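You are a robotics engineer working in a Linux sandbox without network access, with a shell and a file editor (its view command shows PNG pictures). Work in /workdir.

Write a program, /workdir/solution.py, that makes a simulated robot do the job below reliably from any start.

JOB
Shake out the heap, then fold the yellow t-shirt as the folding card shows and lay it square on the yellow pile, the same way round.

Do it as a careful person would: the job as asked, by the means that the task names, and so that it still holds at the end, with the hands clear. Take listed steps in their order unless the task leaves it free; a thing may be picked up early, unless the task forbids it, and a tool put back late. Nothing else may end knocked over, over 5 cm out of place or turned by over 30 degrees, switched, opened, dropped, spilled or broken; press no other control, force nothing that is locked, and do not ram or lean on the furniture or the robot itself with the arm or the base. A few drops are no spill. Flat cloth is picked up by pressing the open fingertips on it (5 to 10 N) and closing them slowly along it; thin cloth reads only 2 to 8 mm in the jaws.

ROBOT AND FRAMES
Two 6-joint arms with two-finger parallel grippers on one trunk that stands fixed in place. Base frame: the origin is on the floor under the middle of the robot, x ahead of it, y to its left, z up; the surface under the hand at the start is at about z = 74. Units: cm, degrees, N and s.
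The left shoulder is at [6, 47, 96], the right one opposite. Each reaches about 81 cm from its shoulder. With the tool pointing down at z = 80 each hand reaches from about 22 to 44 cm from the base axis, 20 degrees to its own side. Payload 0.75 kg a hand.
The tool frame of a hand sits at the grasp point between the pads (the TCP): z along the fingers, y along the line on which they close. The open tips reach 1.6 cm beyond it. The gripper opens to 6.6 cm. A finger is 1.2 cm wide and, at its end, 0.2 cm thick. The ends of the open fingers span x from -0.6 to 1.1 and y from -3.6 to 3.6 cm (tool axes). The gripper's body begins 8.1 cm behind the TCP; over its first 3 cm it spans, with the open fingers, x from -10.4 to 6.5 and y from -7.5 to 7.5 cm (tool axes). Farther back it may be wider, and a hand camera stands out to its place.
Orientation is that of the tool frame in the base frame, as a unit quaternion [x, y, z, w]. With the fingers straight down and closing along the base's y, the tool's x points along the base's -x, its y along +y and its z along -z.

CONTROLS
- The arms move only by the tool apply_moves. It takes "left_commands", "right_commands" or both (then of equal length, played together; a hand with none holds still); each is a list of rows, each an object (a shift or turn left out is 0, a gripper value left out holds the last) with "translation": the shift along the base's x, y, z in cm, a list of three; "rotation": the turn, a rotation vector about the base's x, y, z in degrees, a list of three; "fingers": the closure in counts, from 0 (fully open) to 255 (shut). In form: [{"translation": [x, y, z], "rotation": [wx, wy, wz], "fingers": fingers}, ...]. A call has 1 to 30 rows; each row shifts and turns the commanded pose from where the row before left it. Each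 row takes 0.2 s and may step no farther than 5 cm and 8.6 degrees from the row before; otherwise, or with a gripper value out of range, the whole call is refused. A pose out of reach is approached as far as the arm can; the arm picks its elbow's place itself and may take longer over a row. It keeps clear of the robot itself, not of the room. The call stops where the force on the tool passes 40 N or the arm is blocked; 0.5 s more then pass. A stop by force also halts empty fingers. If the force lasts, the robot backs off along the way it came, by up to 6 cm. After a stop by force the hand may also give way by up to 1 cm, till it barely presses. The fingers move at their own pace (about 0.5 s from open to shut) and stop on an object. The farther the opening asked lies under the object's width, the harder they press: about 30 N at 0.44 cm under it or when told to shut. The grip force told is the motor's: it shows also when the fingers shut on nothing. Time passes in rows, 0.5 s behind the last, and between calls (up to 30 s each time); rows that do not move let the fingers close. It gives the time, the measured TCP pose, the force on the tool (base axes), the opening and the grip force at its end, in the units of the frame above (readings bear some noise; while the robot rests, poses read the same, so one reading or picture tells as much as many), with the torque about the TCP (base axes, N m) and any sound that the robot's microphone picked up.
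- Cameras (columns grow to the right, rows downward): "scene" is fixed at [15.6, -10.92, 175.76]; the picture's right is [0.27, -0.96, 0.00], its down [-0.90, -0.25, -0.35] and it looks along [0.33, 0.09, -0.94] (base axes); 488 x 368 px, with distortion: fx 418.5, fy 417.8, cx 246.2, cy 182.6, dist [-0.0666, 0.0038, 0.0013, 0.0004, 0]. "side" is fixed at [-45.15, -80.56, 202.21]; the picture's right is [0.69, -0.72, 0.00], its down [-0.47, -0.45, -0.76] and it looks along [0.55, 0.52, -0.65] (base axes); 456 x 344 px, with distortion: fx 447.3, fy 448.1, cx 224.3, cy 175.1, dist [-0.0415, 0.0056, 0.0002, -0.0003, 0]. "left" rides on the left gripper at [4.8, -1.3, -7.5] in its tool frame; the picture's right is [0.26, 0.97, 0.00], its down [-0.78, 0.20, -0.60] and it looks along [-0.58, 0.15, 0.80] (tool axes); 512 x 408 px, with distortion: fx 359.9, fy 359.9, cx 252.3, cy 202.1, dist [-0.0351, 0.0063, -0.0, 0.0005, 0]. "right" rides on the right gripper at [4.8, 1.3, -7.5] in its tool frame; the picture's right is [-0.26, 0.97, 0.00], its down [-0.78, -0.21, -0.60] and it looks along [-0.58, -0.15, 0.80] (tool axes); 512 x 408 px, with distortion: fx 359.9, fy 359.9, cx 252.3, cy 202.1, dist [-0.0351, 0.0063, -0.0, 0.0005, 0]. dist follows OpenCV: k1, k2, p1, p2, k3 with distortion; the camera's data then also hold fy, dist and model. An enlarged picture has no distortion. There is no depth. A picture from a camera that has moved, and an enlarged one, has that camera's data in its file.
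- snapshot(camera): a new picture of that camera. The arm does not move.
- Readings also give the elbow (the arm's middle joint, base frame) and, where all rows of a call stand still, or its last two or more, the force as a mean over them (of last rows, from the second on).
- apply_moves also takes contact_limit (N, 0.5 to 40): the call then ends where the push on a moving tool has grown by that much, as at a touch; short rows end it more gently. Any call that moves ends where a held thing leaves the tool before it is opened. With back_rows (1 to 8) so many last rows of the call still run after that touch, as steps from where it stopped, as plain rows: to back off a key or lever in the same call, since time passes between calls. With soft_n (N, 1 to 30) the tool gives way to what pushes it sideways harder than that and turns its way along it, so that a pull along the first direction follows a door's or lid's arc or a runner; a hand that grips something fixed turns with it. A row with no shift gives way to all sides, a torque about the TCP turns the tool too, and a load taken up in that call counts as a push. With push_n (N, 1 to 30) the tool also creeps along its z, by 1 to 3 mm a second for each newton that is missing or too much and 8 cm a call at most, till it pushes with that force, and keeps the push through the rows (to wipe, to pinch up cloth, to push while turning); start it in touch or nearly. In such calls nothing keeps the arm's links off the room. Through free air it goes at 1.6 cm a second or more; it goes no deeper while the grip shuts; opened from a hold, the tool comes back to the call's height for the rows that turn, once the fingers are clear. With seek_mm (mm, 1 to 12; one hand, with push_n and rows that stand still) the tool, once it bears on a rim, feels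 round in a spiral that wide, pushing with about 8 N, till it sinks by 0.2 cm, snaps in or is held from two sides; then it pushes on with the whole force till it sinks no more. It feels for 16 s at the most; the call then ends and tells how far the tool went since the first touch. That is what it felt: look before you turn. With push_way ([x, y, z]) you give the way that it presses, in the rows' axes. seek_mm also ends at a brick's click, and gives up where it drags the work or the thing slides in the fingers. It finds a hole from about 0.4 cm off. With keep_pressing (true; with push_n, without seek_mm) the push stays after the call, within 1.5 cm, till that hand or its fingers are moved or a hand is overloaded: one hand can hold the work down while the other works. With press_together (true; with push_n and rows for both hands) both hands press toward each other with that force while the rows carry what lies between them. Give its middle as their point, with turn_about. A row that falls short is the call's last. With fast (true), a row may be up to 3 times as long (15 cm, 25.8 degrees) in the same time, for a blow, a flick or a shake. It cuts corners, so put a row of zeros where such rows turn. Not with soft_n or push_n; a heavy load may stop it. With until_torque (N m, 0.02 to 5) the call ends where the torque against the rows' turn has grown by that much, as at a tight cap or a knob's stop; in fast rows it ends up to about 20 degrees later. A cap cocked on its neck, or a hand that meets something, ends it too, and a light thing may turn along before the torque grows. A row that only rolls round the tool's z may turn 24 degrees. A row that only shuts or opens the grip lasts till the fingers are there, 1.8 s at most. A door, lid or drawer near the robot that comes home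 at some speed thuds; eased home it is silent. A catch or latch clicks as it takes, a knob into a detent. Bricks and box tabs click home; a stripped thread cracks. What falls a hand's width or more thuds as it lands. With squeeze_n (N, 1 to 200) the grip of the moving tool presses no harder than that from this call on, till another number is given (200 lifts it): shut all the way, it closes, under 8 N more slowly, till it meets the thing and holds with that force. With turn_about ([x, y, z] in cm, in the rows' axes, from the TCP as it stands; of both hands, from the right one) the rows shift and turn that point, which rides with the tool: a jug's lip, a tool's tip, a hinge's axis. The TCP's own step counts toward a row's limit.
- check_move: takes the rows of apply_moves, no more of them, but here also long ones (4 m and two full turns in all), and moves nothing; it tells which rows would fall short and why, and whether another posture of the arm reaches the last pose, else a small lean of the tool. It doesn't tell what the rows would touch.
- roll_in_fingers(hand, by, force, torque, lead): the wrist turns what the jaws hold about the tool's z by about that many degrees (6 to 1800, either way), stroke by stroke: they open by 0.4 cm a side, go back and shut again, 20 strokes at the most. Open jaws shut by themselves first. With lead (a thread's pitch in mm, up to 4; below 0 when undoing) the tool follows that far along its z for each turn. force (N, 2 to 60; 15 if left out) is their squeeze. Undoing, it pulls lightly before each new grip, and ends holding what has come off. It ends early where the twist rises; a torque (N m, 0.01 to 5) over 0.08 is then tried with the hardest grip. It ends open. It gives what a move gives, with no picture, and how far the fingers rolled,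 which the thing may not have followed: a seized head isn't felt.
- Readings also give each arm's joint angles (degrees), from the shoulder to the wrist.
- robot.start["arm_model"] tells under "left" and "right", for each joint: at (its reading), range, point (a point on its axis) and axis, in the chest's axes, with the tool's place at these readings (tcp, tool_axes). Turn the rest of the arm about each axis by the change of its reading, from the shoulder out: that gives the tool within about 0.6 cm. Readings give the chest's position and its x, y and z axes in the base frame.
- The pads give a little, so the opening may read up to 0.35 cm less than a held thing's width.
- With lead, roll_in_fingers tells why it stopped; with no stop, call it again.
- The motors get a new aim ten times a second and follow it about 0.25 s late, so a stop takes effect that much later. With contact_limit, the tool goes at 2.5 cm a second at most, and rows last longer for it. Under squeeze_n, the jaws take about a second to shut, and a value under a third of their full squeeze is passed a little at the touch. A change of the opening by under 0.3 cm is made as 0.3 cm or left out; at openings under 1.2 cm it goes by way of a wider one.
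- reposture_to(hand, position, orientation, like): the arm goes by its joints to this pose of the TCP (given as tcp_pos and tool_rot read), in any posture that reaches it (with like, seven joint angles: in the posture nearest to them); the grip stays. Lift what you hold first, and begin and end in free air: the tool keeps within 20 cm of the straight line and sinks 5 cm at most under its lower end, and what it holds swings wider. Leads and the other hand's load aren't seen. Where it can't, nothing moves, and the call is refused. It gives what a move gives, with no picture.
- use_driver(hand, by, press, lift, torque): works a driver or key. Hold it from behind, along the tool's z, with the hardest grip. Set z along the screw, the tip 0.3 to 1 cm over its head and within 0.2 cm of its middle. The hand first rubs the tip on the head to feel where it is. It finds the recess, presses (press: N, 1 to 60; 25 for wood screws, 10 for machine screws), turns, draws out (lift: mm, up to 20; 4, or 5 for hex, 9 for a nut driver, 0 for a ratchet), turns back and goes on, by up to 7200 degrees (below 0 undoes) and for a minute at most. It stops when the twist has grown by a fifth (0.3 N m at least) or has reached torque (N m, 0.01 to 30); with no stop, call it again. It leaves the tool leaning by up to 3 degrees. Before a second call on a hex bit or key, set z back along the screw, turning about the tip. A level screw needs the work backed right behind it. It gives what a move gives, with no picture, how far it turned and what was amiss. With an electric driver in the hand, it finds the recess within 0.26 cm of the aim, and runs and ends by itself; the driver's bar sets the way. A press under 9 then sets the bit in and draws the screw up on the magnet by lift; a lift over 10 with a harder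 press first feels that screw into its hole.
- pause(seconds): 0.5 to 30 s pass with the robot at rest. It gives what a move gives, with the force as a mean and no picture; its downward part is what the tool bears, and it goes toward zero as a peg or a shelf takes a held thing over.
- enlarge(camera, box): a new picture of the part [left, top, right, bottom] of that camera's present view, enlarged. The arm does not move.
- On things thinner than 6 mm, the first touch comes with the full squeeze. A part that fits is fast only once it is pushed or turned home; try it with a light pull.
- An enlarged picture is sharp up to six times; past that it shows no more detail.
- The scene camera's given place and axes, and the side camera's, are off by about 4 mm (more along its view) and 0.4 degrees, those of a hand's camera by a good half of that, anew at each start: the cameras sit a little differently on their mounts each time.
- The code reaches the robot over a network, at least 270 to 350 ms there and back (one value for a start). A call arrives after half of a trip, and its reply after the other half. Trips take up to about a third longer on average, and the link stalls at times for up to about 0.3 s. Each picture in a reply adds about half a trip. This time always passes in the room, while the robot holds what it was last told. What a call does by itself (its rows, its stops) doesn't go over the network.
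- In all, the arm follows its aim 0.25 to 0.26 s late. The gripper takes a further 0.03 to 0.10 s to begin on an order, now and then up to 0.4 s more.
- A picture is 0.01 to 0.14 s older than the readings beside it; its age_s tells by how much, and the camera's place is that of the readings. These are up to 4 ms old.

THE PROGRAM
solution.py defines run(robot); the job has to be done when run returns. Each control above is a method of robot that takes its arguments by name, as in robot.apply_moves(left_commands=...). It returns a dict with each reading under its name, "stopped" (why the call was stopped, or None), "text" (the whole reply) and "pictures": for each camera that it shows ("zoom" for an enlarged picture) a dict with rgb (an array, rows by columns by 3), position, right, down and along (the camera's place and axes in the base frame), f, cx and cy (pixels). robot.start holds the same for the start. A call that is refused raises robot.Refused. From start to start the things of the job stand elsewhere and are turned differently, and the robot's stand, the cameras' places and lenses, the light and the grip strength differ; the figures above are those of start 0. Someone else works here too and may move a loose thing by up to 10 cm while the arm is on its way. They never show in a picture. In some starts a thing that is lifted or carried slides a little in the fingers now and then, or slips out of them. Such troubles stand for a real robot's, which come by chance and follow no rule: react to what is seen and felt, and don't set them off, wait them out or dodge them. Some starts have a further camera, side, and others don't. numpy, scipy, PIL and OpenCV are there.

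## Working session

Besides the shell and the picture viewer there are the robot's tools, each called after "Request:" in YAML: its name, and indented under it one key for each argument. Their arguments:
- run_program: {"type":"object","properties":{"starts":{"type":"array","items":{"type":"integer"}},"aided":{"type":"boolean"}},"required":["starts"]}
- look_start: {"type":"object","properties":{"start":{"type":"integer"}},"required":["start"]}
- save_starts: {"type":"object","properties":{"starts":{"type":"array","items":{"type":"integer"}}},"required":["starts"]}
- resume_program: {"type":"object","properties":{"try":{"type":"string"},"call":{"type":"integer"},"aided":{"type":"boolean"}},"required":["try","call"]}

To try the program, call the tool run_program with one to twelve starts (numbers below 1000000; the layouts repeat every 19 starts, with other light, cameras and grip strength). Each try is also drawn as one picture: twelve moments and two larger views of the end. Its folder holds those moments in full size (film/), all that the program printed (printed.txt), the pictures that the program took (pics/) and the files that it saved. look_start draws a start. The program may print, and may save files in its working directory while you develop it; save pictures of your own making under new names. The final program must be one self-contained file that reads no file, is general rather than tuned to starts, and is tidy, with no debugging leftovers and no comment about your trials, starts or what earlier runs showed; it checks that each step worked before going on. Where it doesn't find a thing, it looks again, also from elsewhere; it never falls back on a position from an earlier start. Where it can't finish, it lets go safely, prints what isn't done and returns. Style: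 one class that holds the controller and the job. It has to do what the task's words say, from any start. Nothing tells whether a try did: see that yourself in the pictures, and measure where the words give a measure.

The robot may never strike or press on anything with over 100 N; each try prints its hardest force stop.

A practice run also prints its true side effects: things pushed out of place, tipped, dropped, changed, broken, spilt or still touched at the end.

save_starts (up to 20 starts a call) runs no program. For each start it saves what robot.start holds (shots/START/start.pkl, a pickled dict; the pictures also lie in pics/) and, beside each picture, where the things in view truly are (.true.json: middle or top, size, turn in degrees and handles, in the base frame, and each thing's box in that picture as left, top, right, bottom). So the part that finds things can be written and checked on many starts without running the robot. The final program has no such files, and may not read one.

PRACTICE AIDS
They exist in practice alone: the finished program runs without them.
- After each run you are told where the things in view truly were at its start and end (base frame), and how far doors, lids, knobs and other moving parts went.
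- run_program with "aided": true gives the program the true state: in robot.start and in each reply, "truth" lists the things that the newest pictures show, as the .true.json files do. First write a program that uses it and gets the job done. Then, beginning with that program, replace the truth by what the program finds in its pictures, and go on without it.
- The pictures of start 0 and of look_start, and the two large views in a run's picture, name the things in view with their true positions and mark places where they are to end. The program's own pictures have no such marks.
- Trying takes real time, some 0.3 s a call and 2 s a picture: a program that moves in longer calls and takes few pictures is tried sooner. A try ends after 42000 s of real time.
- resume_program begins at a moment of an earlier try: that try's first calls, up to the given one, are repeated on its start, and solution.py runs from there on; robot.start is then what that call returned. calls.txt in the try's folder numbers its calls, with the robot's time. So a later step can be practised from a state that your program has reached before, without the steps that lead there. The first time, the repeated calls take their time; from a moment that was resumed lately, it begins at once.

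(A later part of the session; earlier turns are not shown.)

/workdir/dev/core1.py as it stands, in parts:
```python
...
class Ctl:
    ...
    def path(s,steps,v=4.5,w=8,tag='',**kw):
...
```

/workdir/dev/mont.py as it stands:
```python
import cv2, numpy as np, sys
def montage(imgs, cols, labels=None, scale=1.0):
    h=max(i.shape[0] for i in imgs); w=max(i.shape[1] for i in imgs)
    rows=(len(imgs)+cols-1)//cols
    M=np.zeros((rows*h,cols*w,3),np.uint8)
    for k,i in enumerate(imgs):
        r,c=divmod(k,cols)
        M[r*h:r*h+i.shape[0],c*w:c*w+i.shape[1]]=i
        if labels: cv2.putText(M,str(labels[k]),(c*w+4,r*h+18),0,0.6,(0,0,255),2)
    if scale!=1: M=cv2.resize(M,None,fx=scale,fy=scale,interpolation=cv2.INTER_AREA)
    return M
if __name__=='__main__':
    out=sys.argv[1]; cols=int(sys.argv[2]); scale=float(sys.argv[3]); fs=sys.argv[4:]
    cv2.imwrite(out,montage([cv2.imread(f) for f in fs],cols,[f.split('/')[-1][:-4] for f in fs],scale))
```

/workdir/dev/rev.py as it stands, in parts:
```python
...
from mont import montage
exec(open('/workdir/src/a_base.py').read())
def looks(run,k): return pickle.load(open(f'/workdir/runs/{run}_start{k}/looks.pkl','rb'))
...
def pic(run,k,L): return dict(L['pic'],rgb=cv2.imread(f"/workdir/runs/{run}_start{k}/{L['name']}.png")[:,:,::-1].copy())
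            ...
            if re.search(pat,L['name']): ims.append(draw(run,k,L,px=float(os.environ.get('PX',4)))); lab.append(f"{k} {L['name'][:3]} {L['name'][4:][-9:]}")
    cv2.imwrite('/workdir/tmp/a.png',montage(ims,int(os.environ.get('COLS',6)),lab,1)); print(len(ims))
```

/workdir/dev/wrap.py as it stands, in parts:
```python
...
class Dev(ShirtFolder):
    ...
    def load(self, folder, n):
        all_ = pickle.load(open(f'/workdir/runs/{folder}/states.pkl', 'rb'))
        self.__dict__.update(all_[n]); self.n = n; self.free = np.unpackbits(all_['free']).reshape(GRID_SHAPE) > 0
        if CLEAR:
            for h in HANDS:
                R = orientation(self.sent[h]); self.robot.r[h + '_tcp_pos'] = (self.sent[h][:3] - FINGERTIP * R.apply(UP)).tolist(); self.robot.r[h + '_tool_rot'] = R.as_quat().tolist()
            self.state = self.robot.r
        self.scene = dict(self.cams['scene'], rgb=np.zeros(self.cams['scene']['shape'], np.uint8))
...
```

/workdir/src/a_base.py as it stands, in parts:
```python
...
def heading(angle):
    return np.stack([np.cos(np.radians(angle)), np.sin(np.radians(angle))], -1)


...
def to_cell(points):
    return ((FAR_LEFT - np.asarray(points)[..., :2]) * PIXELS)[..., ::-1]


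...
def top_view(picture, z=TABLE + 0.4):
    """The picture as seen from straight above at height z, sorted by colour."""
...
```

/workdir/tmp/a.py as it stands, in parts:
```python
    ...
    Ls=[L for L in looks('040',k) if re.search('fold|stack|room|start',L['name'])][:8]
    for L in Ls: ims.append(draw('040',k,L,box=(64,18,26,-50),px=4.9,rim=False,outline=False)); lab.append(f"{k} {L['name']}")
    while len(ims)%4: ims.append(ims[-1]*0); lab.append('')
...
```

```bash
cd /workdir; sed -n 421,804p src/b_job.py
```

```text
        hem = max(self.right_limit + 48.5, min(self.pile_side() - 6, 6))
        self.frame = np.array([max(38, self.edge + 11.3), hem + HEM_CORNER[1], -90.0])
        return hem - 2.3

    def unroll(self, places, gap):
        """Hang the shirt up and trail it, taut, onto its frame. places tells how far from its middle it is held."""
        y, side = self.choose_frame(), self.frame[0] + HEM_CORNER[0]
        spare = np.clip(min(66, self.far_limit(y - 14, y + 4) - 2) - side, 0, self.SPARE)

        def stage(share, over=0):
            lengths = HEM_CORNER[0] + np.array(places)
            heights = lengths + share * (3.5 - lengths)
            x = side + spare * (1 - share) - trailing(lengths, heights, self.MU) + (0, 1.2 * min(over, 9))
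            short = np.maximum(ROBOT_FRONT + 1.8 - x, 0)
            return self.stretched(*np.column_stack([x + short, (y, y), TABLE + 1.7 + heights + over + short]), gap)

        self.move({**self.raised(HANDS, 5), 'speed': 3}, stage(0, 13), {'rows': 2}, speed=6)
        self.note('hung')
        self.follow([stage(0, 9)] + [stage(share) for share in np.linspace(0, 1, 16) ** 1.6], speed=4)

    SPARE, MU, SHAKE, SIDEWAYS, INSET = 7, 0.7, False, False, 1.6

    def spread_out(self):
        """Shake the shirt by a sleeve and a hem corner, and unroll it on the table toward the robot."""
        hanging = self.stretched((50, self.choose_frame(), 130), (48, 0, 138), 32)
        hanging['left'] = self.carrying('left', hanging['left'][:3], twist=hanging['left'][5] - 110)
        self.move({**self.raised(HANDS, 5), 'speed': 3}, hanging, speed=7)
        self.shake(*HANDS)
        self.unroll((15.5, 24), 32)
        self.move(self.raised(HANDS, -3))
        self.let_go(*HANDS)
        self.find_shirt()

    # ------------------------------------------------------------ measuring the shirt in its frame

    def own_cloth(self):
        return local(GRID[self.shirt], self.frame)

    def far_corners(self):
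        """The far corner of the hem and the tip of the far sleeve."""
        own = self.own_cloth()
        expect(own[:, 1].min() < -20, 'the shirt does not lie open')
        return furthest(own[own[:, 1] < -15], (1, -1)), furthest(own, (1, 0.1))

    def side_at(self, side, low, high):
        """Where the cloth ends on one side of the middle line, between two places along it."""
        own = self.own_cloth()
        return side * np.median([(side * own[abs(own[:, 1] - v) < 0.3, 0]).max(initial=0)
                                 for v in np.linspace(low, high, 9)])

    def middle_at(self, low, high):
        return (self.side_at(1, low, high) + self.side_at(-1, low, high)) / 2

    def end_at(self, end, u):
        """Where the cloth ends toward its collar (1) or its hem (-1), so far beside the middle line."""
        own = self.own_cloth()
        return end * (end * own[abs(own[:, 0] - u) < 0.5, 1]).max(initial=0)

    def ends(self):
        places = np.linspace(-7, 7, 15)
        return np.median([self.end_at(-1, u) for u in places]), np.percentile([self.end_at(1, u) for u in places], 85)

    def side_line(self, side):
        """How far from the middle line a folded side runs at the hem and at the sleeve, and how ragged it is."""
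        u, v = local(self.rim, self.frame).T
        beside = (side * u > 6) & (v > -31) & (v < 6)
        expect(np.ptp(np.r_[v[beside], -12]) > 10, 'a side of the shirt is not to be seen')
        slope, at_sleeve = siegelslopes(side * u[beside], v[beside])
        ragged = np.percentile(abs(side * u[beside] - at_sleeve - slope * v[beside]), 95)
        return np.array([at_sleeve - 33 * slope, at_sleeve]), ragged

    # ------------------------------------------------------------ folding

    def print_shows(self):
        return (self.view.purple & shrink(self.shirt, 2)).sum() > 0.6 * PIXELS ** 2

    def lay_face_down(self):
        """Turn the shirt over until it lies flat and face down. Its near side folds in as it comes down."""
        face_up = self.print_shows()
        for _ in range(self.FLIPS + face_up):
            self.turn_over()
            face_up = not face_up or self.print_shows()
            if self.lies_ready() and not face_up:
                return
        raise RuntimeError('the shirt did not come to lie flat')

    def far_side_spots(self):
        """Points of the rim beside the far corner of the hem, and on the far shoulder."""
        (corner, tip), own = self.far_corners(), local(GRID[border(self.shirt)], self.frame)
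        ring = own[abs(norm(own - corner) - self.INSET) < 0.2]
        sleeve = self.rim[norm(local(self.rim, self.frame) - tip) < 19]
        expect(len(ring) and len(sleeve) > 50 and self.shirt.sum() > 750 * PIXELS ** 2, 'the shirt does not lie open')
        frame, misfit = register(sleeve, traced(OUTLINE), np.r_[place(tip - SLEEVE_TIP, self.frame), self.frame[2]])
        shoulder = self.rim[norm(self.rim - place(MID_SHOULDER, frame)).argmin()]
        hem = place(furthest(ring, (1, 1) if self.SIDEWAYS else (-1, -1)), self.frame)
        expect(norm(tip - SLEEVE_TIP) < 14 and abs(frame[2] - self.frame[2]) < 30 and np.median(misfit) < 1.2
               and 39 < norm(hem - shoulder) + 2 * self.SIDEWAYS < 50, 'the shirt does not lie open')
        return np.array([hem, shoulder])

    def far_side_grips(self, deeper):
        spots = self.far_side_spots()
        along = unit(spots[0] - spots[1])
        ways = unit(normals(self.shirt, spots) + (heading(bearing(along) - 90 * self.SIDEWAYS), -along))
        return {hand: self.edge_grips(hand, spot - (inside + deeper) * way, bearing(way), inside + 1.55 + deeper, 5)
                for hand, spot, way, inside in zip(HANDS, spots, ways, (2.4, 2.0))}

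    TAUT, FLIPS = 41.6, 4

    def turn_over(self):
        """Lift the far side by its hem and its shoulder, and unroll the shirt toward the robot.

        The side by which it is held, with its sleeve, is folded in at the end.
        """
        self.take(self.far_side_grips)
        places, gap = (14.6 if self.SIDEWAYS else 15.2, 11.7), np.clip(self.TAUT + 0.5 * self.SIDEWAYS, self.gap() - 0.3, self.gap() + 4)
        if self.SHAKE:
            self.move({**self.raised(HANDS, 5), 'speed': 3}, self.stretched((50, self.choose_frame(), 129), (50, 0, 125.5), gap), speed=7)
            self.shake(*HANDS)
        self.unroll(places, gap)
        ends = self.stretched(*((self.frame[0] + u - 20.9, self.aim['left'][1], TABLE + 1.7) for u in places), gap)
        self.move({hand: arc(self.aim[hand], ends[hand], 1.8) for hand in HANDS}, speed=3)
        self.note('down')
        self.smooth_and_let_go()
        self.find_shirt()

    def lies_ready(self):
        """Whether the shirt lies flat and with its near side in; if so, fit the frame to it."""
        frame = self.frame
        for _ in range(2):
            u, v = local(self.rim, frame).T
            frame, _ = register(self.rim[(u > -6) & ((u < 15) | (v < -10))], traced(OUTLINE), frame)
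        own = local(self.rim, frame)
        misfit = cKDTree(traced(OUTLINE)).query(own[own[:, 0] > -6])[0]
        corners = sample(depth_in(self.shirt), place([HEM_CORNER, SLEEVE_TIP], frame))
        self.misfit = np.r_[np.percentile(misfit, [50, 80, 92, 100]), corners], frame
        if np.percentile(misfit, 92) > self.MISFIT or corners.min() < -2.2 or abs(frame[2] - self.frame[2]) > 10:
            return False
        self.frame = frame
        line, ragged = self.side_line(-1)
        return abs(line - FOLDED_HALF[0]).max() < 2 and ragged < 1.4

    MISFIT = 1.3

    def far_corner_grips(self, deeper):
        """Pinches that close across the shirt, at the far corner of the hem and at the tip of the far sleeve."""
        corner, tip = self.far_corners()
        side = self.side_at(1, corner[1] + 1, corner[1] + 2)
        spot = side - 2.4 - deeper, self.end_at(-1, side - 1.5) + 1.8 + deeper / 2
        grips = {hand: [grip for grip in self.corner_grips(hand, place(point, self.frame), deeper / 2)
                        if abs(wrap(grip.pose[5] - self.frame[2], 180)) < 36] for hand, point in zip(HANDS, (corner, tip))}
        if not deeper:
            grips['left'] = list(self.edge_grips('left', place(spot, self.frame), self.frame[2] + 90, 3.9, 4)) or grips['left']
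        return grips

    def folded_over(self, hand, line, slack, z, lean):
        """A hand's pose mirrored in a line along the shirt, and leaning further as the cloth turns over."""
        pose, across = self.aim[hand], axes(self.frame[2])[0]
        u, v = local(self.where(hand), self.frame)
        return self.carrying(hand, at(place((2 * line - u + slack, v), self.frame), TABLE + z),
                             pose[3:5] + (lean - 2 * pose[3:5] @ across) * across,
                             pose[5] - 2 * wrap(pose[5] - self.frame[2], 180))

    def fold_far_side(self):
        """Fold the far side and its sleeve in; the hands stop short and go the rest by what the camera sees."""
        lines = np.clip(2 * FOLDED_HALF[0] - self.side_line(-1)[0], 8.5, 12)
        self.take(self.far_corner_grips)
        self.move({'left': arc(self.aim['left'], self.folded_over('left', lines[0], 1.8, 2.5, 25), 4),
                   'right': arc(self.aim['right'], self.folded_over('right', lines[1], 3.5, 4.5, 41), 7)}, speed=3)
        self.find_shirt()
        further = np.clip((2.2, 2.7) * (self.side_line(1)[0] - lines), -1, (4.5, 7))[:, None] * axes(self.frame[2])[0]
        self.move({hand: self.aim[hand] - np.r_[shift, 0, 0, 0, 0] for hand, shift in zip(HANDS, further)}, speed=2)
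        self.let_go(*HANDS)
        self.find_shirt()
        line, ragged = self.side_line(1)
        expect(abs(line - lines).max() < 2 and ragged < 1.5, 'the far side did not fold along its line')

    def fold_hem(self):
        """Draw the strip by its hem to where both hands reach its collar, and fold the hem up to that."""
        rim = self.rim[local(self.rim, self.frame)[:, 1] > -4]
        collar_end = local(rim, self.frame), normals(self.shirt, rim) @ axes(self.frame[2]).T
        middle, hem_middle = self.middle_at(-2, 7), self.middle_at(-33, -28)
        shoulders = (self.end_at(1, middle - 8.6) + self.end_at(1, middle + 8.6)) / 2
        places = {hand: self.side_at(side, -33, -28) - 2.1 * side for hand, side in zip(HANDS, (1, -1))}
        spots = {hand: np.array([u, self.end_at(-1, u) + 2.6]) for hand, u in places.items()}
        self.take(lambda deeper: {hand: self.edge_grips(hand, place(spot + (0, deeper), self.frame), self.frame[2] + 180,
                                                        4 + deeper, 7, (-20, 60)) for hand, spot in spots.items()},
                  thickness=0.8, least=0.25)
        needed = (max(39.3, self.edge + 11.3), -11.5) - place((middle, shoulders), self.frame)
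        height = self.draw_strip(needed)
        self.frame = match(self.view, *collar_end, self.frame + np.r_[needed, 0])

        def carried(hand, short, z, turned):
            point, twist = place((places[hand] - hem_middle + middle, shoulders - self.SHORT - short), self.frame), self.aim[hand][5]
            return self.carrying(hand, at(point, TABLE + z), (0, -10) if hand == 'left' else (5, 30),
                                 twist - 2 * turned * wrap(twist + 90 - self.frame[2], 180))

        path = resampled([(20, min(height, 19), 0.4), (14, 17, 0.5), (8, 13, 0.7), (3, 8, 0.9), (0, 4, 1)], np.linspace(0, 1, 9))
        self.follow([kept_apart({hand: carried(hand, *stage) for hand in HANDS}) for stage in path], speed=3)
        self.let_go(*HANDS)
        self.find_shirt()
        fold, collar = self.ends()
        width = self.side_at(1, fold + 3, collar - 4) - self.side_at(-1, fold + 3, collar - 4)
        expect(abs(np.array([width, collar - fold]) - (20.2, 25.7)).max() < 2.3, 'the hem did not fold to the right size')

    def draw_strip(self, needed):
        """Raise the hem and carry it along so that the collar end slides as needed. Returns the hem's height."""
        out = 1.4 * needed[0]
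        x, y = self.aim['right'][:2] + (out, 0) - SHOULDER['right'][:2]
        along = min(np.sqrt(74.5 ** 2 - x ** 2) - y, needed[1] - 3)
        height = np.clip(14 + (needed[1] - along - 3) / 0.85, 14, 23)
        self.follow([{hand: self.aim[hand] + np.r_[share * np.array([out, along, height]), 0, 0, 0] for hand in HANDS}
                     for share in ((0.5, 0.2, 0.4), (1, 1, 1))], speed=3)
        self.find_shirt()
        return height

    # ------------------------------------------------------------ stacking

    def pusher(self, way, length, turn, overhang):
        """The hand and the poses that push the pile by a side, or None.

        overhang is how far the fingers' face may lean over the pile.
        """
        side = round(wrap(way - self.pile[2]) / 90) % 2
        lever = -130 * np.radians(turn) / length
        if abs(lever) > FOLDED_HALF[side] - 4.5:
            return None
        spots = []
        for share, gap in ((0, 2.4), (0, 0.6), (0.33, 0.6), (0.67, 0.6), (1, 0.6), (1, 3)):
            middle, now = after_push(self.pile, way, share * length, share * turn)[:2], way + share * turn
            spots.append(np.r_[middle - (FOLDED_HALF[1 - side] + gap) * heading(now) + lever * heading(now + 90), now])
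        if spots[0][0] < ROBOT_FRONT + 3 or heading(way)[0] < -0.7 and spots[0][0] + 4 > self.far_limit(spots[0][1] - 5, spots[0][1] + 5):
            return None
        for tilt in range(-12, overhang + 1, 4):
            for hand, (facing, lean) in product(HANDS, ((180, tilt), (0, 30 - tilt))):
                turns = [wrap(now + facing - outward(hand, (x, y))) for x, y, now in spots]
                poses = [np.r_[x, y, TABLE + 1.1, lean * heading(now + facing), outward(hand, (x, y)) + turned]
                         for (x, y, now), turned in zip(spots, turns)]
                if max(np.abs(turns)) < 160 and all(arm_can(hand, pose[:3], pose[None, 3:5], 58.0)[0] and off_deck(pose) > 0.5
                                                    for pose in poses):
                    return hand, poses
        return None

    def slide_pile(self, shortfall, enough, overhang=24, keep_left_of=-np.inf):
        """Push the pile until the shortfall of its frame is small enough. Returns whether it is."""
        for _ in range(6):
            if shortfall(self.pile) <= enough:
                return True
            options = []
            for push in product(self.pile[2] + np.arange(0, 360, 90), np.arange(2, 26, 1.5), np.arange(-36, 37, 4)):
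                end = after_push(self.pile, *push)
                low = end[:2] - half_spans(end)
                if low[0] > max(self.edge - 2.5, 24.6) and low[1] > keep_left_of and shortfall(end) < shortfall(self.pile) - 0.5:
                    options.append((shortfall(end) + 0.04 * push[1] + 0.06 * abs(push[2]), push))
            plans = ((push, self.pusher(*push, overhang)) for _, push in sorted(options))
            push, plan = next((item for item in plans if item[1]), (None, None))
            if plan is None:
                break
            hand, poses = plan
            self.pile_was.append(self.pile)
            self.move({hand: poses[0] + 14 * RISE, 'opening': FULL_OPENING, 'speed': 10}, {}, {hand: poses[0] + RISE})
            sag = self.lag(hand) * RISE
            self.move({hand: poses[0] + sag}, {hand: [pose + sag for pose in poses[1:-1]], 'speed': 1.3},
                      {hand: poses[-1] + sag})
            self.park(hand)
            self.pile = after_push(self.pile, *push)
            self.look()
        return shortfall(self.pile) <= enough

    def make_room(self):
        """Push the pile aside if it lies where the hem is to be folded."""
        self.slide_pile(lambda pile: max(13.5 - pile[1] + half_spans(pile)[1], 0), 1.5)

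    def fetch_pile(self):
        """Push the pile to where the right hand, too, can lay its corner of the shirt on it."""
        def shortfall(pile):
            beyond = norm(place((-9.2, 6.7), pile) - SHOULDER['right'][:2]) - 72.5
            return max(beyond, 0) + 0.1 * max(abs(wrap(pile[2] - 8)) - 11, 0)

        self.slide_pile(shortfall, 1.2, keep_left_of=GRID[self.shirt][:, 1].max() + 0.7)
        expect(shortfall(self.pile) < 4, 'the pile is out of reach of the right hand')

    def take_collar_end(self):
        """Pinch all layers at the two corners beside the collar. Returns what the packet is like."""
        fold, collar = self.ends()
        middle = self.middle_at(fold + 3, collar - 6) + self.MIDDLE
        shoulders = (self.end_at(1, middle - 8) + self.end_at(1, middle + 8)) / 2
        near, far = (self.side_at(side, collar - 9, collar - 3) for side in (-1, 1))
        corners = {'left': (near + 3.3, -38, 11), 'right': (far - 3.2, 45, 8)}

        def grips(deeper, hand):
            u, outer, tilt = corners[hand]
            spot = place((u, shoulders - self.BITE - deeper / 2), self.frame)
            return (list(self.edge_grips(hand, spot, self.frame[2] + outer, 6.4, tilt, (-12, 12), 66))
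                    or self.edge_grips(hand, spot, self.frame[2] + outer, 6.4, tilt / 2, (-24, 24), 80))

        self.take(lambda deeper: {hand: grips(deeper, hand) for hand in HANDS}, force=10, thickness=2, least=self.WHOLE)
        frame = np.r_[place((middle, fold), self.frame), self.frame[2]]
        held = {hand: np.r_[self.where(hand)[:3], self.aim[hand][3:]] for hand in HANDS}
        return SimpleNamespace(frame=frame, grips=held, length=collar - fold, half_width=(far - near) / 2,
                               hang=np.mean([local(grip, frame)[1] for grip in held.values()]))

    WHOLE, WIDER, LAND, ONWARD, SHORT, BITE, MIDDLE = 0.45, -0.8, -0.5, 0.0, 6.1, 5.6, 0.1

    def holding(self, packet, frame, v, z, hung, pitch=0.0):
        """The hands' poses over a frame that lies on the packet's fold and faces as its collar first did.

        As the packet comes to hang, they draw its top edge straight; with pitch they tip that edge over.
        """
        poses, across, turned = {}, axes(frame[2])[0], frame[2] - packet.frame[2]
        for (hand, grip), inward in zip(packet.grips.items(), (1, -1)):
            lean = grip[3:5] @ axes(packet.frame[2]).T @ axes(frame[2])
            ridge = heading(grip[5] + turned) * np.sign(inward * heading(grip[5] + turned) @ across)
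            slant = abs(wrap(grip[5] + 90 - packet.frame[2], 180)) + lean @ ridge
            lying = np.r_[place((local(grip, packet.frame)[0], v), frame), z, lean, grip[5] + turned]
            tip = place((-inward * (packet.half_width + self.WIDER), v), frame)
            twist = max(frame[2] + 90 + inward * pitch, outward(hand, tip) - 165)
            poses[hand] = lying + hung * (np.r_[tip, z, inward * slant * across, twist] - lying)
        return kept_apart(poses)

    def levelled(self, poses):
        """Poses that make up for the arms' sag, but not for the pull of the cloth between the hands."""
        return {hand: pose + self.lag(hand) * (1, 0, 1, 0, 0, 0) for hand, pose in poses.items()}

    def stack(self):
        """Lift the packet by its collar end, swing it round, and lay it down backward on the pile."""
        packet = self.take_collar_end()
        hang, first = packet.hang, packet.frame
        last = np.r_[place((-0.25, self.LAND - packet.length / 2), self.pile), first[2] + wrap(self.pile[2] + 272 - first[2]) - 90]
        high, lifted = PILE_TOP + hang + 4, np.r_[place((0, hang / 2), first), first[2]]
        rising = [(hang - 1, TABLE + 6, 0), (0.7 * hang, TABLE + 0.75 * hang, 0.15), (hang / 2, TABLE + hang + 2, 0.3),
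                  (hang / 2, high, 0.3)]
        self.follow([self.holding(packet, first, *stage) for stage in rising]
                    + [self.holding(packet, lifted + share * (last - lifted), 0, high, 0.3 + 0.7 * share)
                       for share in np.linspace(0.1, 1, 10)], speed=3.5)
        self.note('hang')
        path = resampled([(0, hang + 1.5), (0.5, hang - 0.5), (0.5 * hang, 0.75 * hang), (0.8 * hang, 0.45 * hang),
                          (hang + self.ONWARD, 4)], np.linspace(0, 1, 9))
        laying = [self.holding(packet, last, -v, PILE_TOP + z, 1, pitch) for (v, z), pitch in zip(path, np.linspace(0, 50, 9))]
        self.follow([self.levelled(self.holding(packet, last, 0, high + 1, 1)), self.holding(packet, last, 0, high - 1.5, 1)],
                    speed=2)
        for stages in (laying[:1], laying[1:5], laying[5:]):
            self.follow([self.levelled(poses) for poses in stages], speed=3)
        self.note('laid')
        self.let_go(*HANDS)
        self.pile_top = PILE_TOP + 2.5

    def note(self, tag):
        pass

    def return_pile(self):
        """Push the pile back the way it came. Returns whether it is in its place."""
        places = self.pile_was[::-1]
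        for goal in places:
            if pile_distance(places[-1], self.pile) > 3.6:
                self.slide_pile(partial(pile_distance, goal), 2.2 if goal is places[-1] else 3.5, 0)
        self.pile_was = []
        return not places or pile_distance(places[-1], self.pile) < 4.5

    # ------------------------------------------------------------ the job

    def give_up_grip(self):
        """Lay down whatever is held, and take the hands away."""
        with suppress(RuntimeError):
            if self.held:
                self.lay_aside()
        self.let_go(*HANDS)

    def run(self):
        self.survey()
        for _ in range(4):
            try:
                self.shake_out()
                self.lay_face_down()
                self.fold_far_side()
                self.make_room()
                self.fold_hem()
                self.fetch_pile()
                self.stack()
                self.return_pile()
                return
            except RuntimeError as trouble:
                print(f'Starting again: {trouble}.')
                self.give_up_grip()
                self.return_pile()
```

```bash
cd /workdir; cat dev/wrap.py dev/v3.py dev/off.py
```

```text
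# ================================================================ development only
import re, copy, os, time, pickle, traceback, functools
class TimeUp(Exception): pass
LOG = open('log.txt', 'w', buffering=1)
def say(*a): print(*a, file=LOG)
CLEAR = 'mock' in os.getcwd()
_expect = expect
def expect(condition, complaint):
    if not condition: say('!! EXPECT', complaint)
    if not (SOFT and any(w in complaint for w in SOFT)): _expect(condition, complaint)
def r1(v): return np.round(np.asarray(v, float), 1).tolist()

class Dev(ShirtFolder):
    def __init__(self, robot):
        self.t0, self.n, self.nv, self.phase, self.T, self.looks = time.time(), 0, 0, 'start', None, []
        self.states, self.memo = {}, {}
        self.cams = {c: dict({k: v for k, v in p.items() if k != 'rgb'}, shape=p['rgb'].shape) for c, p in robot.start['pictures'].items() if c in ('scene', 'side')}
        robot.start['pictures'].setdefault('scene', dict(position=[15, -11, 176]))
        super().__init__(robot)
    def call(self, control, **kw):
        if time.time() - self.t0 > WALL: raise TimeUp()
        r = super().call(control, **kw); self.n += 1
        if control not in ('snapshot', 'enlarge') and self.phase != 'calibrate':
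            n = len(kw.get('left_commands') or kw.get('right_commands') or [])
            say(f"[{self.n}] {self.phase} {n}r{' push' if 'push_n' in kw else ''} wall {time.time()-self.t0:.0f} t {r['time_s']}", r['stopped'] or '', ' | '.join(l for l in r['text'].splitlines() if l.strip() and not re.match(r'(time_s|left_|right_|chest)', l))[:300] if not r['stopped'] else '')
            if CLEAR and len(self.held) == 2: say('      clear', round(clearance(*(bulk(h, self.reading(h)) for h in HANDS)), 1))
            for h in HANDS:
                if h + '_commands' in kw:
                    say('    ', h[0], r1(self.where(h)), 'err', r1((self.reading(h) - self.sent[h])[:3]), 'F', r[h + '_contact_force'], 'w', r[h + '_gripper_width'], 'q', np.round(r[h + '_joint angles']).astype(int).tolist())
        for t in r.get('truth') or []:
            if t['name'] == 'yellow t-shirt': self.T = t
        if r.get('truth'): self.truth = r['truth']
        self.keep()
        return r
    KEEP = ('errors', 'aim', 'sent', 'held', 'edge', 'right_limit', 'frame', 'pile', 'pile_was', 'pile_top', 'cams', 'T', 'memo')
    def keep(self):
        self.states[self.n] = copy.deepcopy({k: getattr(self, k, None) for k in self.KEEP})
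        if self.free is not None: self.states['free'] = np.packbits(self.free)
        pickle.dump(self.states, open('states.pkl', 'wb'))
    def load(self, folder, n):
        all_ = pickle.load(open(f'/workdir/runs/{folder}/states.pkl', 'rb'))
        self.__dict__.update(all_[n]); self.n = n; self.free = np.unpackbits(all_['free']).reshape(GRID_SHAPE) > 0
        if CLEAR:
            for h in HANDS:
                R = orientation(self.sent[h]); self.robot.r[h + '_tcp_pos'] = (self.sent[h][:3] - FINGERTIP * R.apply(UP)).tolist(); self.robot.r[h + '_tool_rot'] = R.as_quat().tolist()
            self.state = self.robot.r
        self.scene = dict(self.cams['scene'], rgb=np.zeros(self.cams['scene']['shape'], np.uint8))
    def hand_pic(self, tag, hand):
        cv2.imwrite(f'z_{tag}_{hand}.png', self.snapshot(hand)['rgb'][:, :, ::-1])
    def look(self):
        super().look()
        self.nv += 1; self.lookname = f'v{self.nv:02d}_{self.phase}'
        if self.T: say('  look', self.lookname, self.n, 'T', self.T['own_corners'], 'neck', self.T['neck'], 'open', self.T['lies_open'], 'top', self.T['top_z'], 'pile', None if self.pile is None else r1(self.pile))
        else: say('  look', self.lookname, self.n, 'pile', None if self.pile is None else r1(self.pile))
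        self.looks.append(dict(name=self.lookname, call=self.n, T=self.T, truth=getattr(self, 'truth', None), rim=self.rim.astype(np.float32), frame=None if self.frame is None else self.frame.copy(), pile=self.pile, held={h: self.where(h) for h in self.held}, grips=[],
                               pic={k: v for k, v in self.scene.items() if k != 'rgb'}))
        cv2.imwrite(self.lookname + '.png', self.scene['rgb'][:, :, ::-1])
        self.dump(); self.keep()
    def dump(self): pickle.dump(self.looks, open('looks.pkl', 'wb'))
    flips, MINFLIPS = 0, 0
    def spread_out(self): self.flips = 0; super().spread_out()
    def lies_ready(self):
        self.flips += 1
        ok = super().lies_ready(); self.looks[-1]['frame'] = self.misfit[1].copy(); self.dump()
        say('  ready', ok, 'flip', self.flips, 'area', int(self.shirt.sum() / 25), 'purple', r1((self.view.purple & shrink(self.shirt, 2)).sum() / 25), 'misfit', r1(self.misfit[0]), r1(self.misfit[1]), 'truth', r1(local(self.T['own_corners'], self.misfit[1])) if self.T else '')
        return ok and (self.flips >= self.MINFLIPS or time.time() - self.t0 > 3700)
    def side_line(self, side):
        e = super().side_line(side); say('  line', side, r1(e[0]), r1(e[1]), {h: r1(local(self.where(h), self.frame)) for h in self.held}); return e
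    def ends(self):
        e = super().ends(); say('  ends', r1(e), 'sides', r1([self.side_at(s, e[0] + 3, e[1] - 4) for s in (-1, 1)])); return e
    def note(self, tag):
        p = np.mean([self.where(h)[:3] for h in self.held], 0)
        if tag == 'down': say('  down gap', r1(self.gap()), {h: r1(local(self.where(h), self.frame)) for h in HANDS})
        elif tag == 'hung': self.closeup(f'hung{self.n}', p[:2], 32, p[2] - 20, ('side',)); self.look(); say('  hung', {h: r1(self.where(h)[:3]) for h in HANDS}, self.T and self.T['own_corners'])
        else:
            say('  at', tag, {h: r1(np.r_[local(self.where(h), self.pile), self.where(h)[2]]) for h in HANDS}, [self.width(h) for h in HANDS])
            self.closeup(f'{tag}{self.n}', p[:2] if tag == 'hang' else self.pile, 22, p[2] - 10 if tag == 'hang' else PILE_TOP, ('scene', 'side'))
    def draw_strip(self, needed):
        h = super().draw_strip(needed); say('  needed', r1(needed), 'height', r1(h)); return h
    def pinch(self, grips, *a):
        say('  pinch', {h: r1(g.pose) for h, g in grips.items()}, [r1(g.opening) for g in grips.values()]); self.looks[-1]['grips'] += [(g.pose + g.opening / 2 * g.sweep, g.opening) for g in grips.values()]; self.dump()
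        super().pinch(grips, *a)
        say('  widths', [self.width(h) for h in grips], {h: r1(self.where(h)[:2] - g.pose[:2]) for h, g in grips.items()}, 'gap', r1(self.gap()))
    def calibrate(self):
        super().calibrate(); say('  errors', r1(np.degrees(self.errors[:10])), r1(self.errors[10:13]), r1(np.degrees(self.errors[13:])), 'edge', self.edge, 'right', self.right_limit)
    def pusher(self, *a):
        p = super().pusher(*a)
        if p: say('  push', r1(a), p[0], r1(p[1][0]))
        return p
    def closeup(self, tag, centre, half=20, z=TABLE, cams=('scene',)):
        for cam in cams:
            if cam not in self.cams: continue
            ref = self.cams[cam]
            uv = project(ref, [at(np.asarray(centre)[:2] + (i * half, j * half), z) for i, j in ((1, 0), (-1, 0), (0, 1), (0, -1))]); H, W = ref['shape'][:2]
            lo = np.clip(uv.min(0), 0, [W - 8, H - 8]); hi = np.clip(uv.max(0), lo + 8, [W, H])
            p = self.call('enlarge', camera=cam, box=[int(lo[0]), int(lo[1]), int(hi[0]), int(hi[1])])['pictures']['zoom']
            cv2.imwrite(f'z_{tag}_{cam}.png', p['rgb'][:, :, ::-1]); pickle.dump({k: v for k, v in p.items() if k != 'rgb'}, open(f'z_{tag}_{cam}.pkl', 'wb'))

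def phase(name):
    inner = getattr(Dev, name)
    @functools.wraps(inner)
    def wrapped(self, *a, **k):
        outer, self.phase = self.phase, name
        say('==', name, 'call', self.n, 'wall', round(time.time() - self.t0), 't', self.state['time_s'])
        try:
            result = inner(self, *a, **k)
            if name in AFTER: AFTER[name](self)
            return result
        finally: self.phase = outer
    setattr(Dev, name, wrapped)
def shirt_closeup(tag, half): return lambda s: s.closeup(f'{tag}{s.n}', GRID[s.shirt].mean(0), half, cams=('scene',))
def pile_closeup(tag): return lambda s: (s.closeup(f'{tag}{s.n}', s.pile, 20, PILE_TOP, ('scene', 'side')), s.look(), say('  TRUTH', [{k: t[k] for k in t if k != 'box'} for t in getattr(s, 'truth', None) or [] if 'yellow' in t['name']]))
AFTER = {'lay_face_down': shirt_closeup('near', 28), 'fold_far_side': shirt_closeup('far', 28), 'fold_hem': shirt_closeup('hem', 20), 'stack': pile_closeup('stack')}
_find_sleeve = find_sleeve
def find_sleeve(shirt):
    t = time.process_time(); s = _find_sleeve(shirt); say('  sleeve', s and (r1(s.tip), s.side, s.collar), round(time.process_time() - t, 2)); return s
_match = match
def match(view, outline, ways, guess):
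    f = _match(view, outline, ways, guess); say('  match', r1(guess), '->', r1(f)); return f
for _n in ('survey', 'calibrate', 'take_loose_corner', 'hang_and_trail', 'hang_and_drape', 'spread_out', 'turn_over', 'lay_face_down', 'fold_far_side', 'make_room', 'fold_hem', 'fetch_pile', 'stack', 'return_pile', 'give_up_grip'):
    phase(_n)

def run(robot):
    start = int(os.getcwd().split('start')[-1]) if 'start' in os.getcwd() else 0
    d = Dev(robot); var = variant(start); d.__dict__.update(var); say('variant', var)
    try: main(d)
    except TimeUp: say('!! TIME UP')
    except RuntimeError as e: say('!! FAILED', e)
    except Exception: say('!! ' + traceback.format_exc())
    say('== end', 'call', d.n, 'wall', round(time.time() - d.t0), 't', d.state['time_s'])

WALL = 6600
SOFT = ('did not fold',)
STARTS = [31, 20, 21, 22, 24, 25, 27, 28, 30, 35, 26, 23]
def variant(start):
    i = STARTS.index(start) if start in STARTS else 0
    return dict([dict(), dict(MU=0.15), dict(SIDEWAYS=True), dict(SHAKE=True)][i % 4], MINFLIPS=4 if i in (0, 1, 2, 3, 4, 6) else 0, FLIPS=6)
def pat(d):
    for u in (8, -8):
        p = place((u, -9.8), d.pile); hand = 'left'
        pose = within_reach(hand, np.r_[p, PILE_TOP + 6, 0, 0, d.pile[2]])
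        d.move({hand: pose + 8 * RISE, 'opening': 2.5, 'speed': 10}, {}, {hand: pose})
        d.press(6, {hand: d.aim[hand] + d.lag(hand) - 1.5 * RISE}, {'rows': 7})
        d.move(d.raised([hand], 10))
    d.park('left'); pile_closeup('pat')(d)
def main(d):
    for attempt in range(3):
        try:
            if not attempt: d.survey()
            d.shake_out(); d.lay_face_down(); d.fold_far_side(); d.make_room(); d.fold_hem(); d.fetch_pile(); d.stack(); pat(d); d.return_pile()
            break
        except RuntimeError as e:
            say('!! AGAIN', e)
            if time.time() - d.t0 > 4300: return d.look()
            d.give_up_grip()
    pile_closeup('end')(d)
"""Offline: rebuild the controller's state at a saved look. f=restore(run,k,name)"""
import sys; sys.path.insert(0,'/workdir/dev')
from rev import *
exec(open('/workdir/src/b_job.py').read())
def restore(run,k,name):
    L=[L for L in looks(run,k) if re.search(name,L['name'])][0] if isinstance(name,str) else name
    st=pickle.load(open(f'/workdir/shots/{k if k<38 else k%19}/start.pkl','rb'))
    class R: start=st
    f=ShirtFolder(R); all_=pickle.load(open(f'/workdir/runs/{run}_start{k}/states.pkl','rb'))
    f.__dict__.update(all_[L['call']]); f.free=np.unpackbits(all_['free']).reshape(GRID_SHAPE)>0
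    sc=pic(run,k,L); f.snapshot=lambda c: sc
    f.look(); f.L=L; f.all=all_
    return f
```

```bash
cd /workdir; cat dev/rev.py; cat > tmp/p1.py <<'E'
import sys,pickle
exec(open('/workdir/src/a_base.py').read())
ks=[int(a) for a in sys.argv[1:]]
tiles=[]
for k in ks:
    st=pickle.load(open(f'/workdir/shots/{k}/start.pkl','rb'))
    p=st['pictures']['scene']; v=top_view(p)
    a=v.rgb.copy(); b=np.zeros_like(a); b[v.wood]=(120,90,60); b[v.yellow]=(255,220,0); b[v.purple]=(160,0,200)
    t=np.hstack([a[50:370,80:640],b[50:370,80:640]]); t=cv2.resize(t,None,fx=0.7,fy=0.7,interpolation=cv2.INTER_AREA)
    cv2.putText(t,str(k),(4,16),0,0.6,(255,0,0),2); tiles.append(t)
while len(tiles)%2: tiles.append(tiles[0]*0)
cv2.imwrite('/workdir/tmp/a.png',np.vstack([np.hstack(tiles[i:i+2]) for i in range(0,len(tiles),2)])[:,:,::-1])
E
python tmp/p1.py 2 4 14 16 21 23 24 25 30 31 35 20
```

```text
"""Review helpers: python dev/rev.py RUN pattern [starts...] -> tmp/a.png"""
import sys,pickle,glob,os,re; sys.path.insert(0,'/workdir/dev')
from mont import montage
exec(open('/workdir/src/a_base.py').read())
def looks(run,k): return pickle.load(open(f'/workdir/runs/{run}_start{k}/looks.pkl','rb'))
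def starts(run): return sorted(int(p.split('start')[-1]) for p in glob.glob(f'/workdir/runs/{run}_start*'))
def pic(run,k,L): return dict(L['pic'],rgb=cv2.imread(f"/workdir/runs/{run}_start{k}/{L['name']}.png")[:,:,::-1].copy())
def zpic(path): return dict(pickle.load(open(path[:-4]+'.pkl','rb')),rgb=cv2.imread(path)[:,:,::-1].copy())
def ortho(p,box,px=5,z=TABLE+.4):
    x1,x0,y1,y0=box; X,Y=np.meshgrid(np.arange(x1,x0,-1/px),np.arange(y1,y0,-1/px),indexing='ij')
    uv=project(p,np.dstack([X,Y,np.full(X.shape,z)])).astype(np.float32)
    return cv2.remap(p['rgb'],uv[...,0],uv[...,1],cv2.INTER_CUBIC)[:,:,::-1].copy(),lambda q:np.round((np.array([y1,x1])-np.asarray(q,float)[...,1::-1])*px).astype(np.int32)
def draw(run,k,L,box=(75,15,25,-55),px=4,rim=True,outline=True):
    o,c=ortho(pic(run,k,L),box,px)
    if rim:
        for q in c(L['rim'])[::2]:
            if 0<=q[0]<o.shape[1] and 0<=q[1]<o.shape[0]: o[q[1],q[0]]=(255,0,0)
    if outline and L['frame'] is not None and re.search('lay_face|fold|turn_over',L['name']):
        lo=-10.1 if re.search('fold|turn',L['name']) else -99; hi=10.1 if re.search('far|hem',L['name']) else 99
        cv2.polylines(o,[c(place(np.clip(OUTLINE,(lo,-99),(hi,99)),L['frame']))],True,(0,255,0),1)
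    if L['T']:
        for p,col in zip(L['T']['own_corners'],[(0,160,0),(0,90,0),(255,255,0),(0,120,255)]): cv2.circle(o,tuple(c(p).tolist()),4,col,1)
    for g,op in L['grips']: cv2.line(o,*(tuple(c(g[:2]+s*op/2*heading(g[5]+90)).tolist()) for s in(1,-1)),(0,0,255),2)
    for g in L['held'].values(): cv2.drawMarker(o,tuple(c(g).tolist()),(255,255,255),cv2.MARKER_CROSS,8)
    return o
if __name__=='__main__':
    run,pat=sys.argv[1:3]; ks=[int(a) for a in sys.argv[3:]] or starts(run); ims=[];lab=[]
    for k in ks:
        for L in looks(run,k):
            if re.search(pat,L['name']): ims.append(draw(run,k,L,px=float(os.environ.get('PX',4)))); lab.append(f"{k} {L['name'][:3]} {L['name'][4:][-9:]}")
    cv2.imwrite('/workdir/tmp/a.png',montage(ims,int(os.environ.get('COLS',6)),lab,1)); print(len(ims))
```

View /workdir/tmp/a.png

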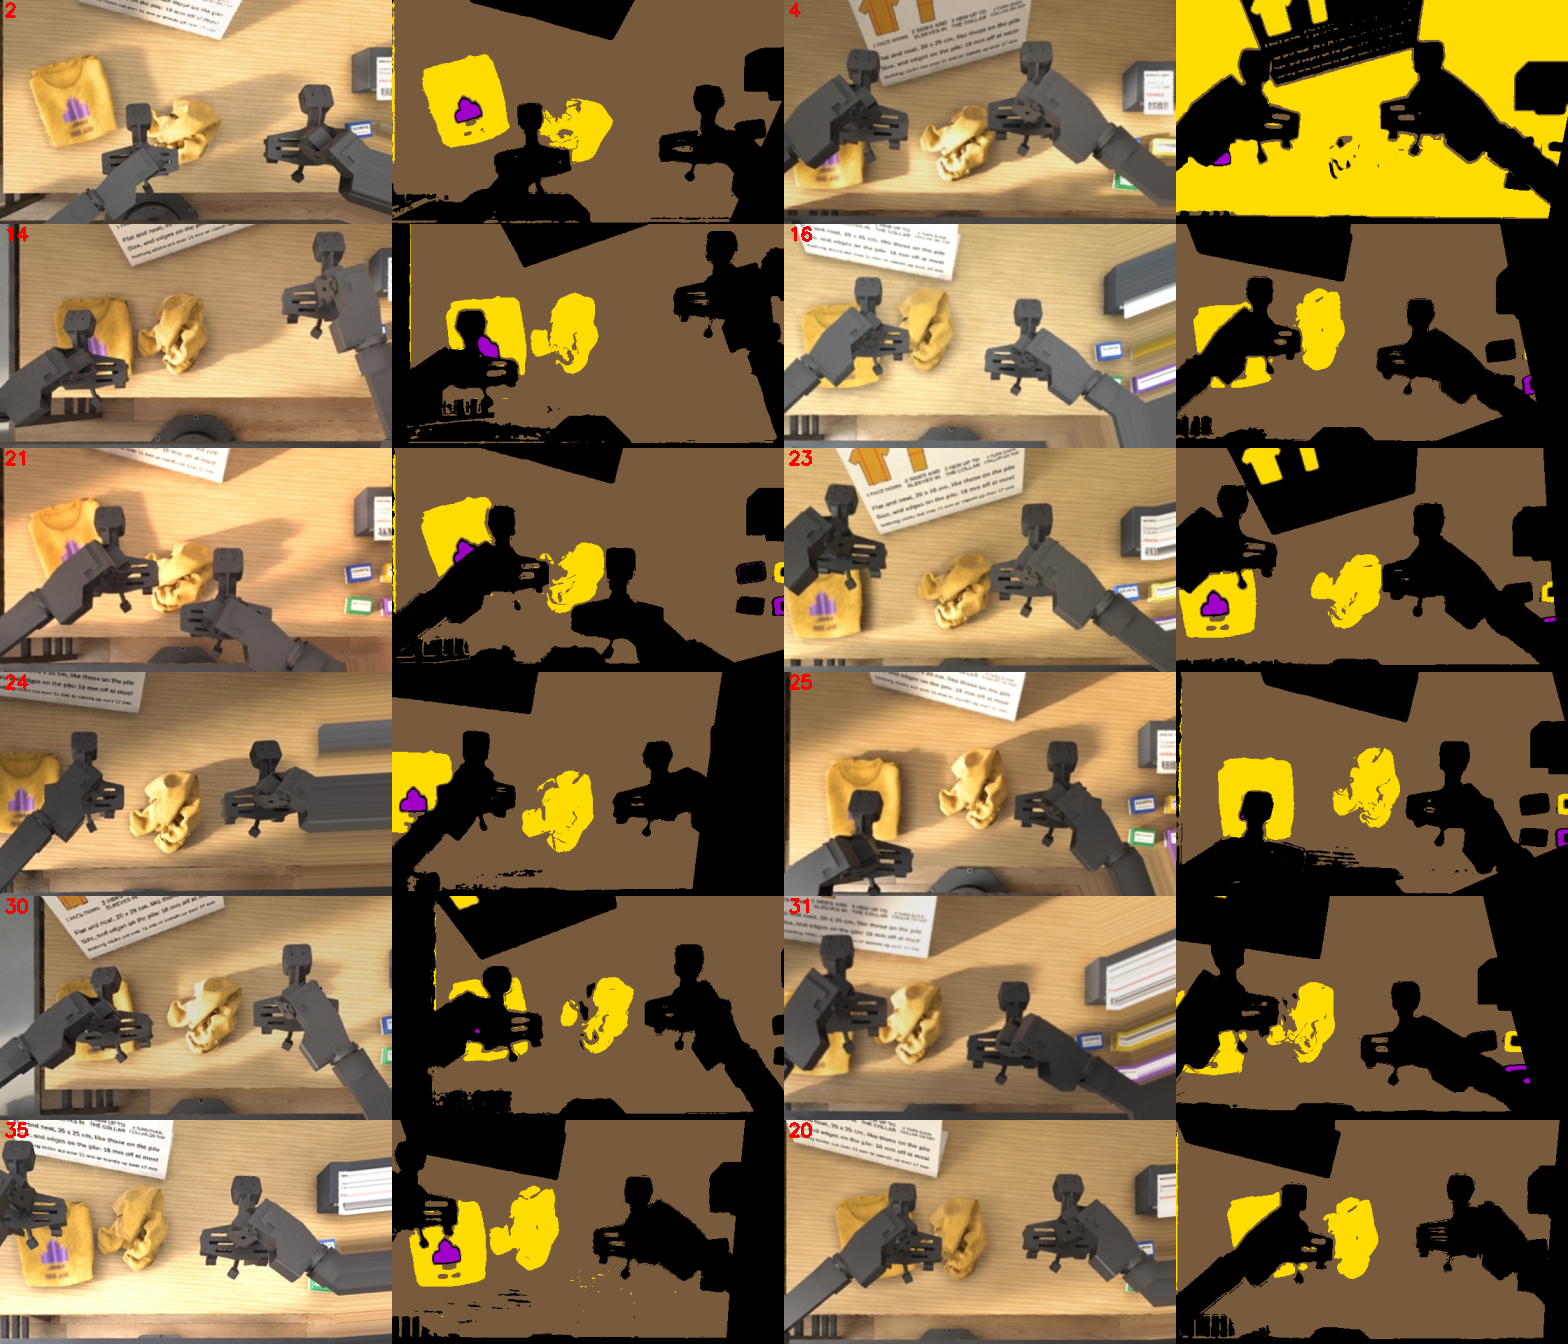

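```bash
cd /workdir; cat > tmp/p2.py <<'E'
import sys; sys.path.insert(0,'/workdir/dev')
from rev import *
run=sys.argv[1]; pat=sys.argv[2]; ks=[int(a) for a in sys.argv[3:]]
tiles=[]
for k in ks:
  for L in looks(run,k):
    if not re.search(pat,L['name']): continue
    p=pic(run,k,L); v=top_view(p)
    a=v.rgb.copy(); b=np.zeros_like(a); b[v.wood]=(120,90,60); b[v.yellow]=(255,220,0); b[v.purple]=(160,0,200)
    for g,op in L['grips']: cv2.line(a,*(tuple(np.round(to_cell(g[:2]+s*op/2*heading(g[5]+90))).astype(int).tolist()) for s in(1,-1)),(255,0,0),2)
    t=np.hstack([a[110:360,60:600],b[110:360,60:600]]); t=cv2.resize(t,None,fx=0.72,fy=0.72,interpolation=cv2.INTER_AREA)
    cv2.putText(t,f"{k} {L['name']}",(4,16),0,0.5,(255,0,0),1); tiles.append(t)
while len(tiles)%2: tiles.append(tiles[0]*0)
cv2.imwrite('/workdir/tmp/a.png',np.vstack([np.hstack(tiles[i:i+2]) for i in range(0,len(tiles),2)])[:,:,::-1]); print(len(tiles))
E
python tmp/p2.py 040 'v0[124]' 21 25 30 31 23; grep -E '^==|!!' runs/040_start23/log.txt
```

```text
14
== survey call 0 wall 0 t 0.0
!! AGAIN the yellow pile is not to be seen
== give_up_grip call 2 wall 3 t 2.0
== take_loose_corner call 4 wall 5 t 6.1
!! Traceback (most recent call last):
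== end call 5 wall 6 t 6.1
```

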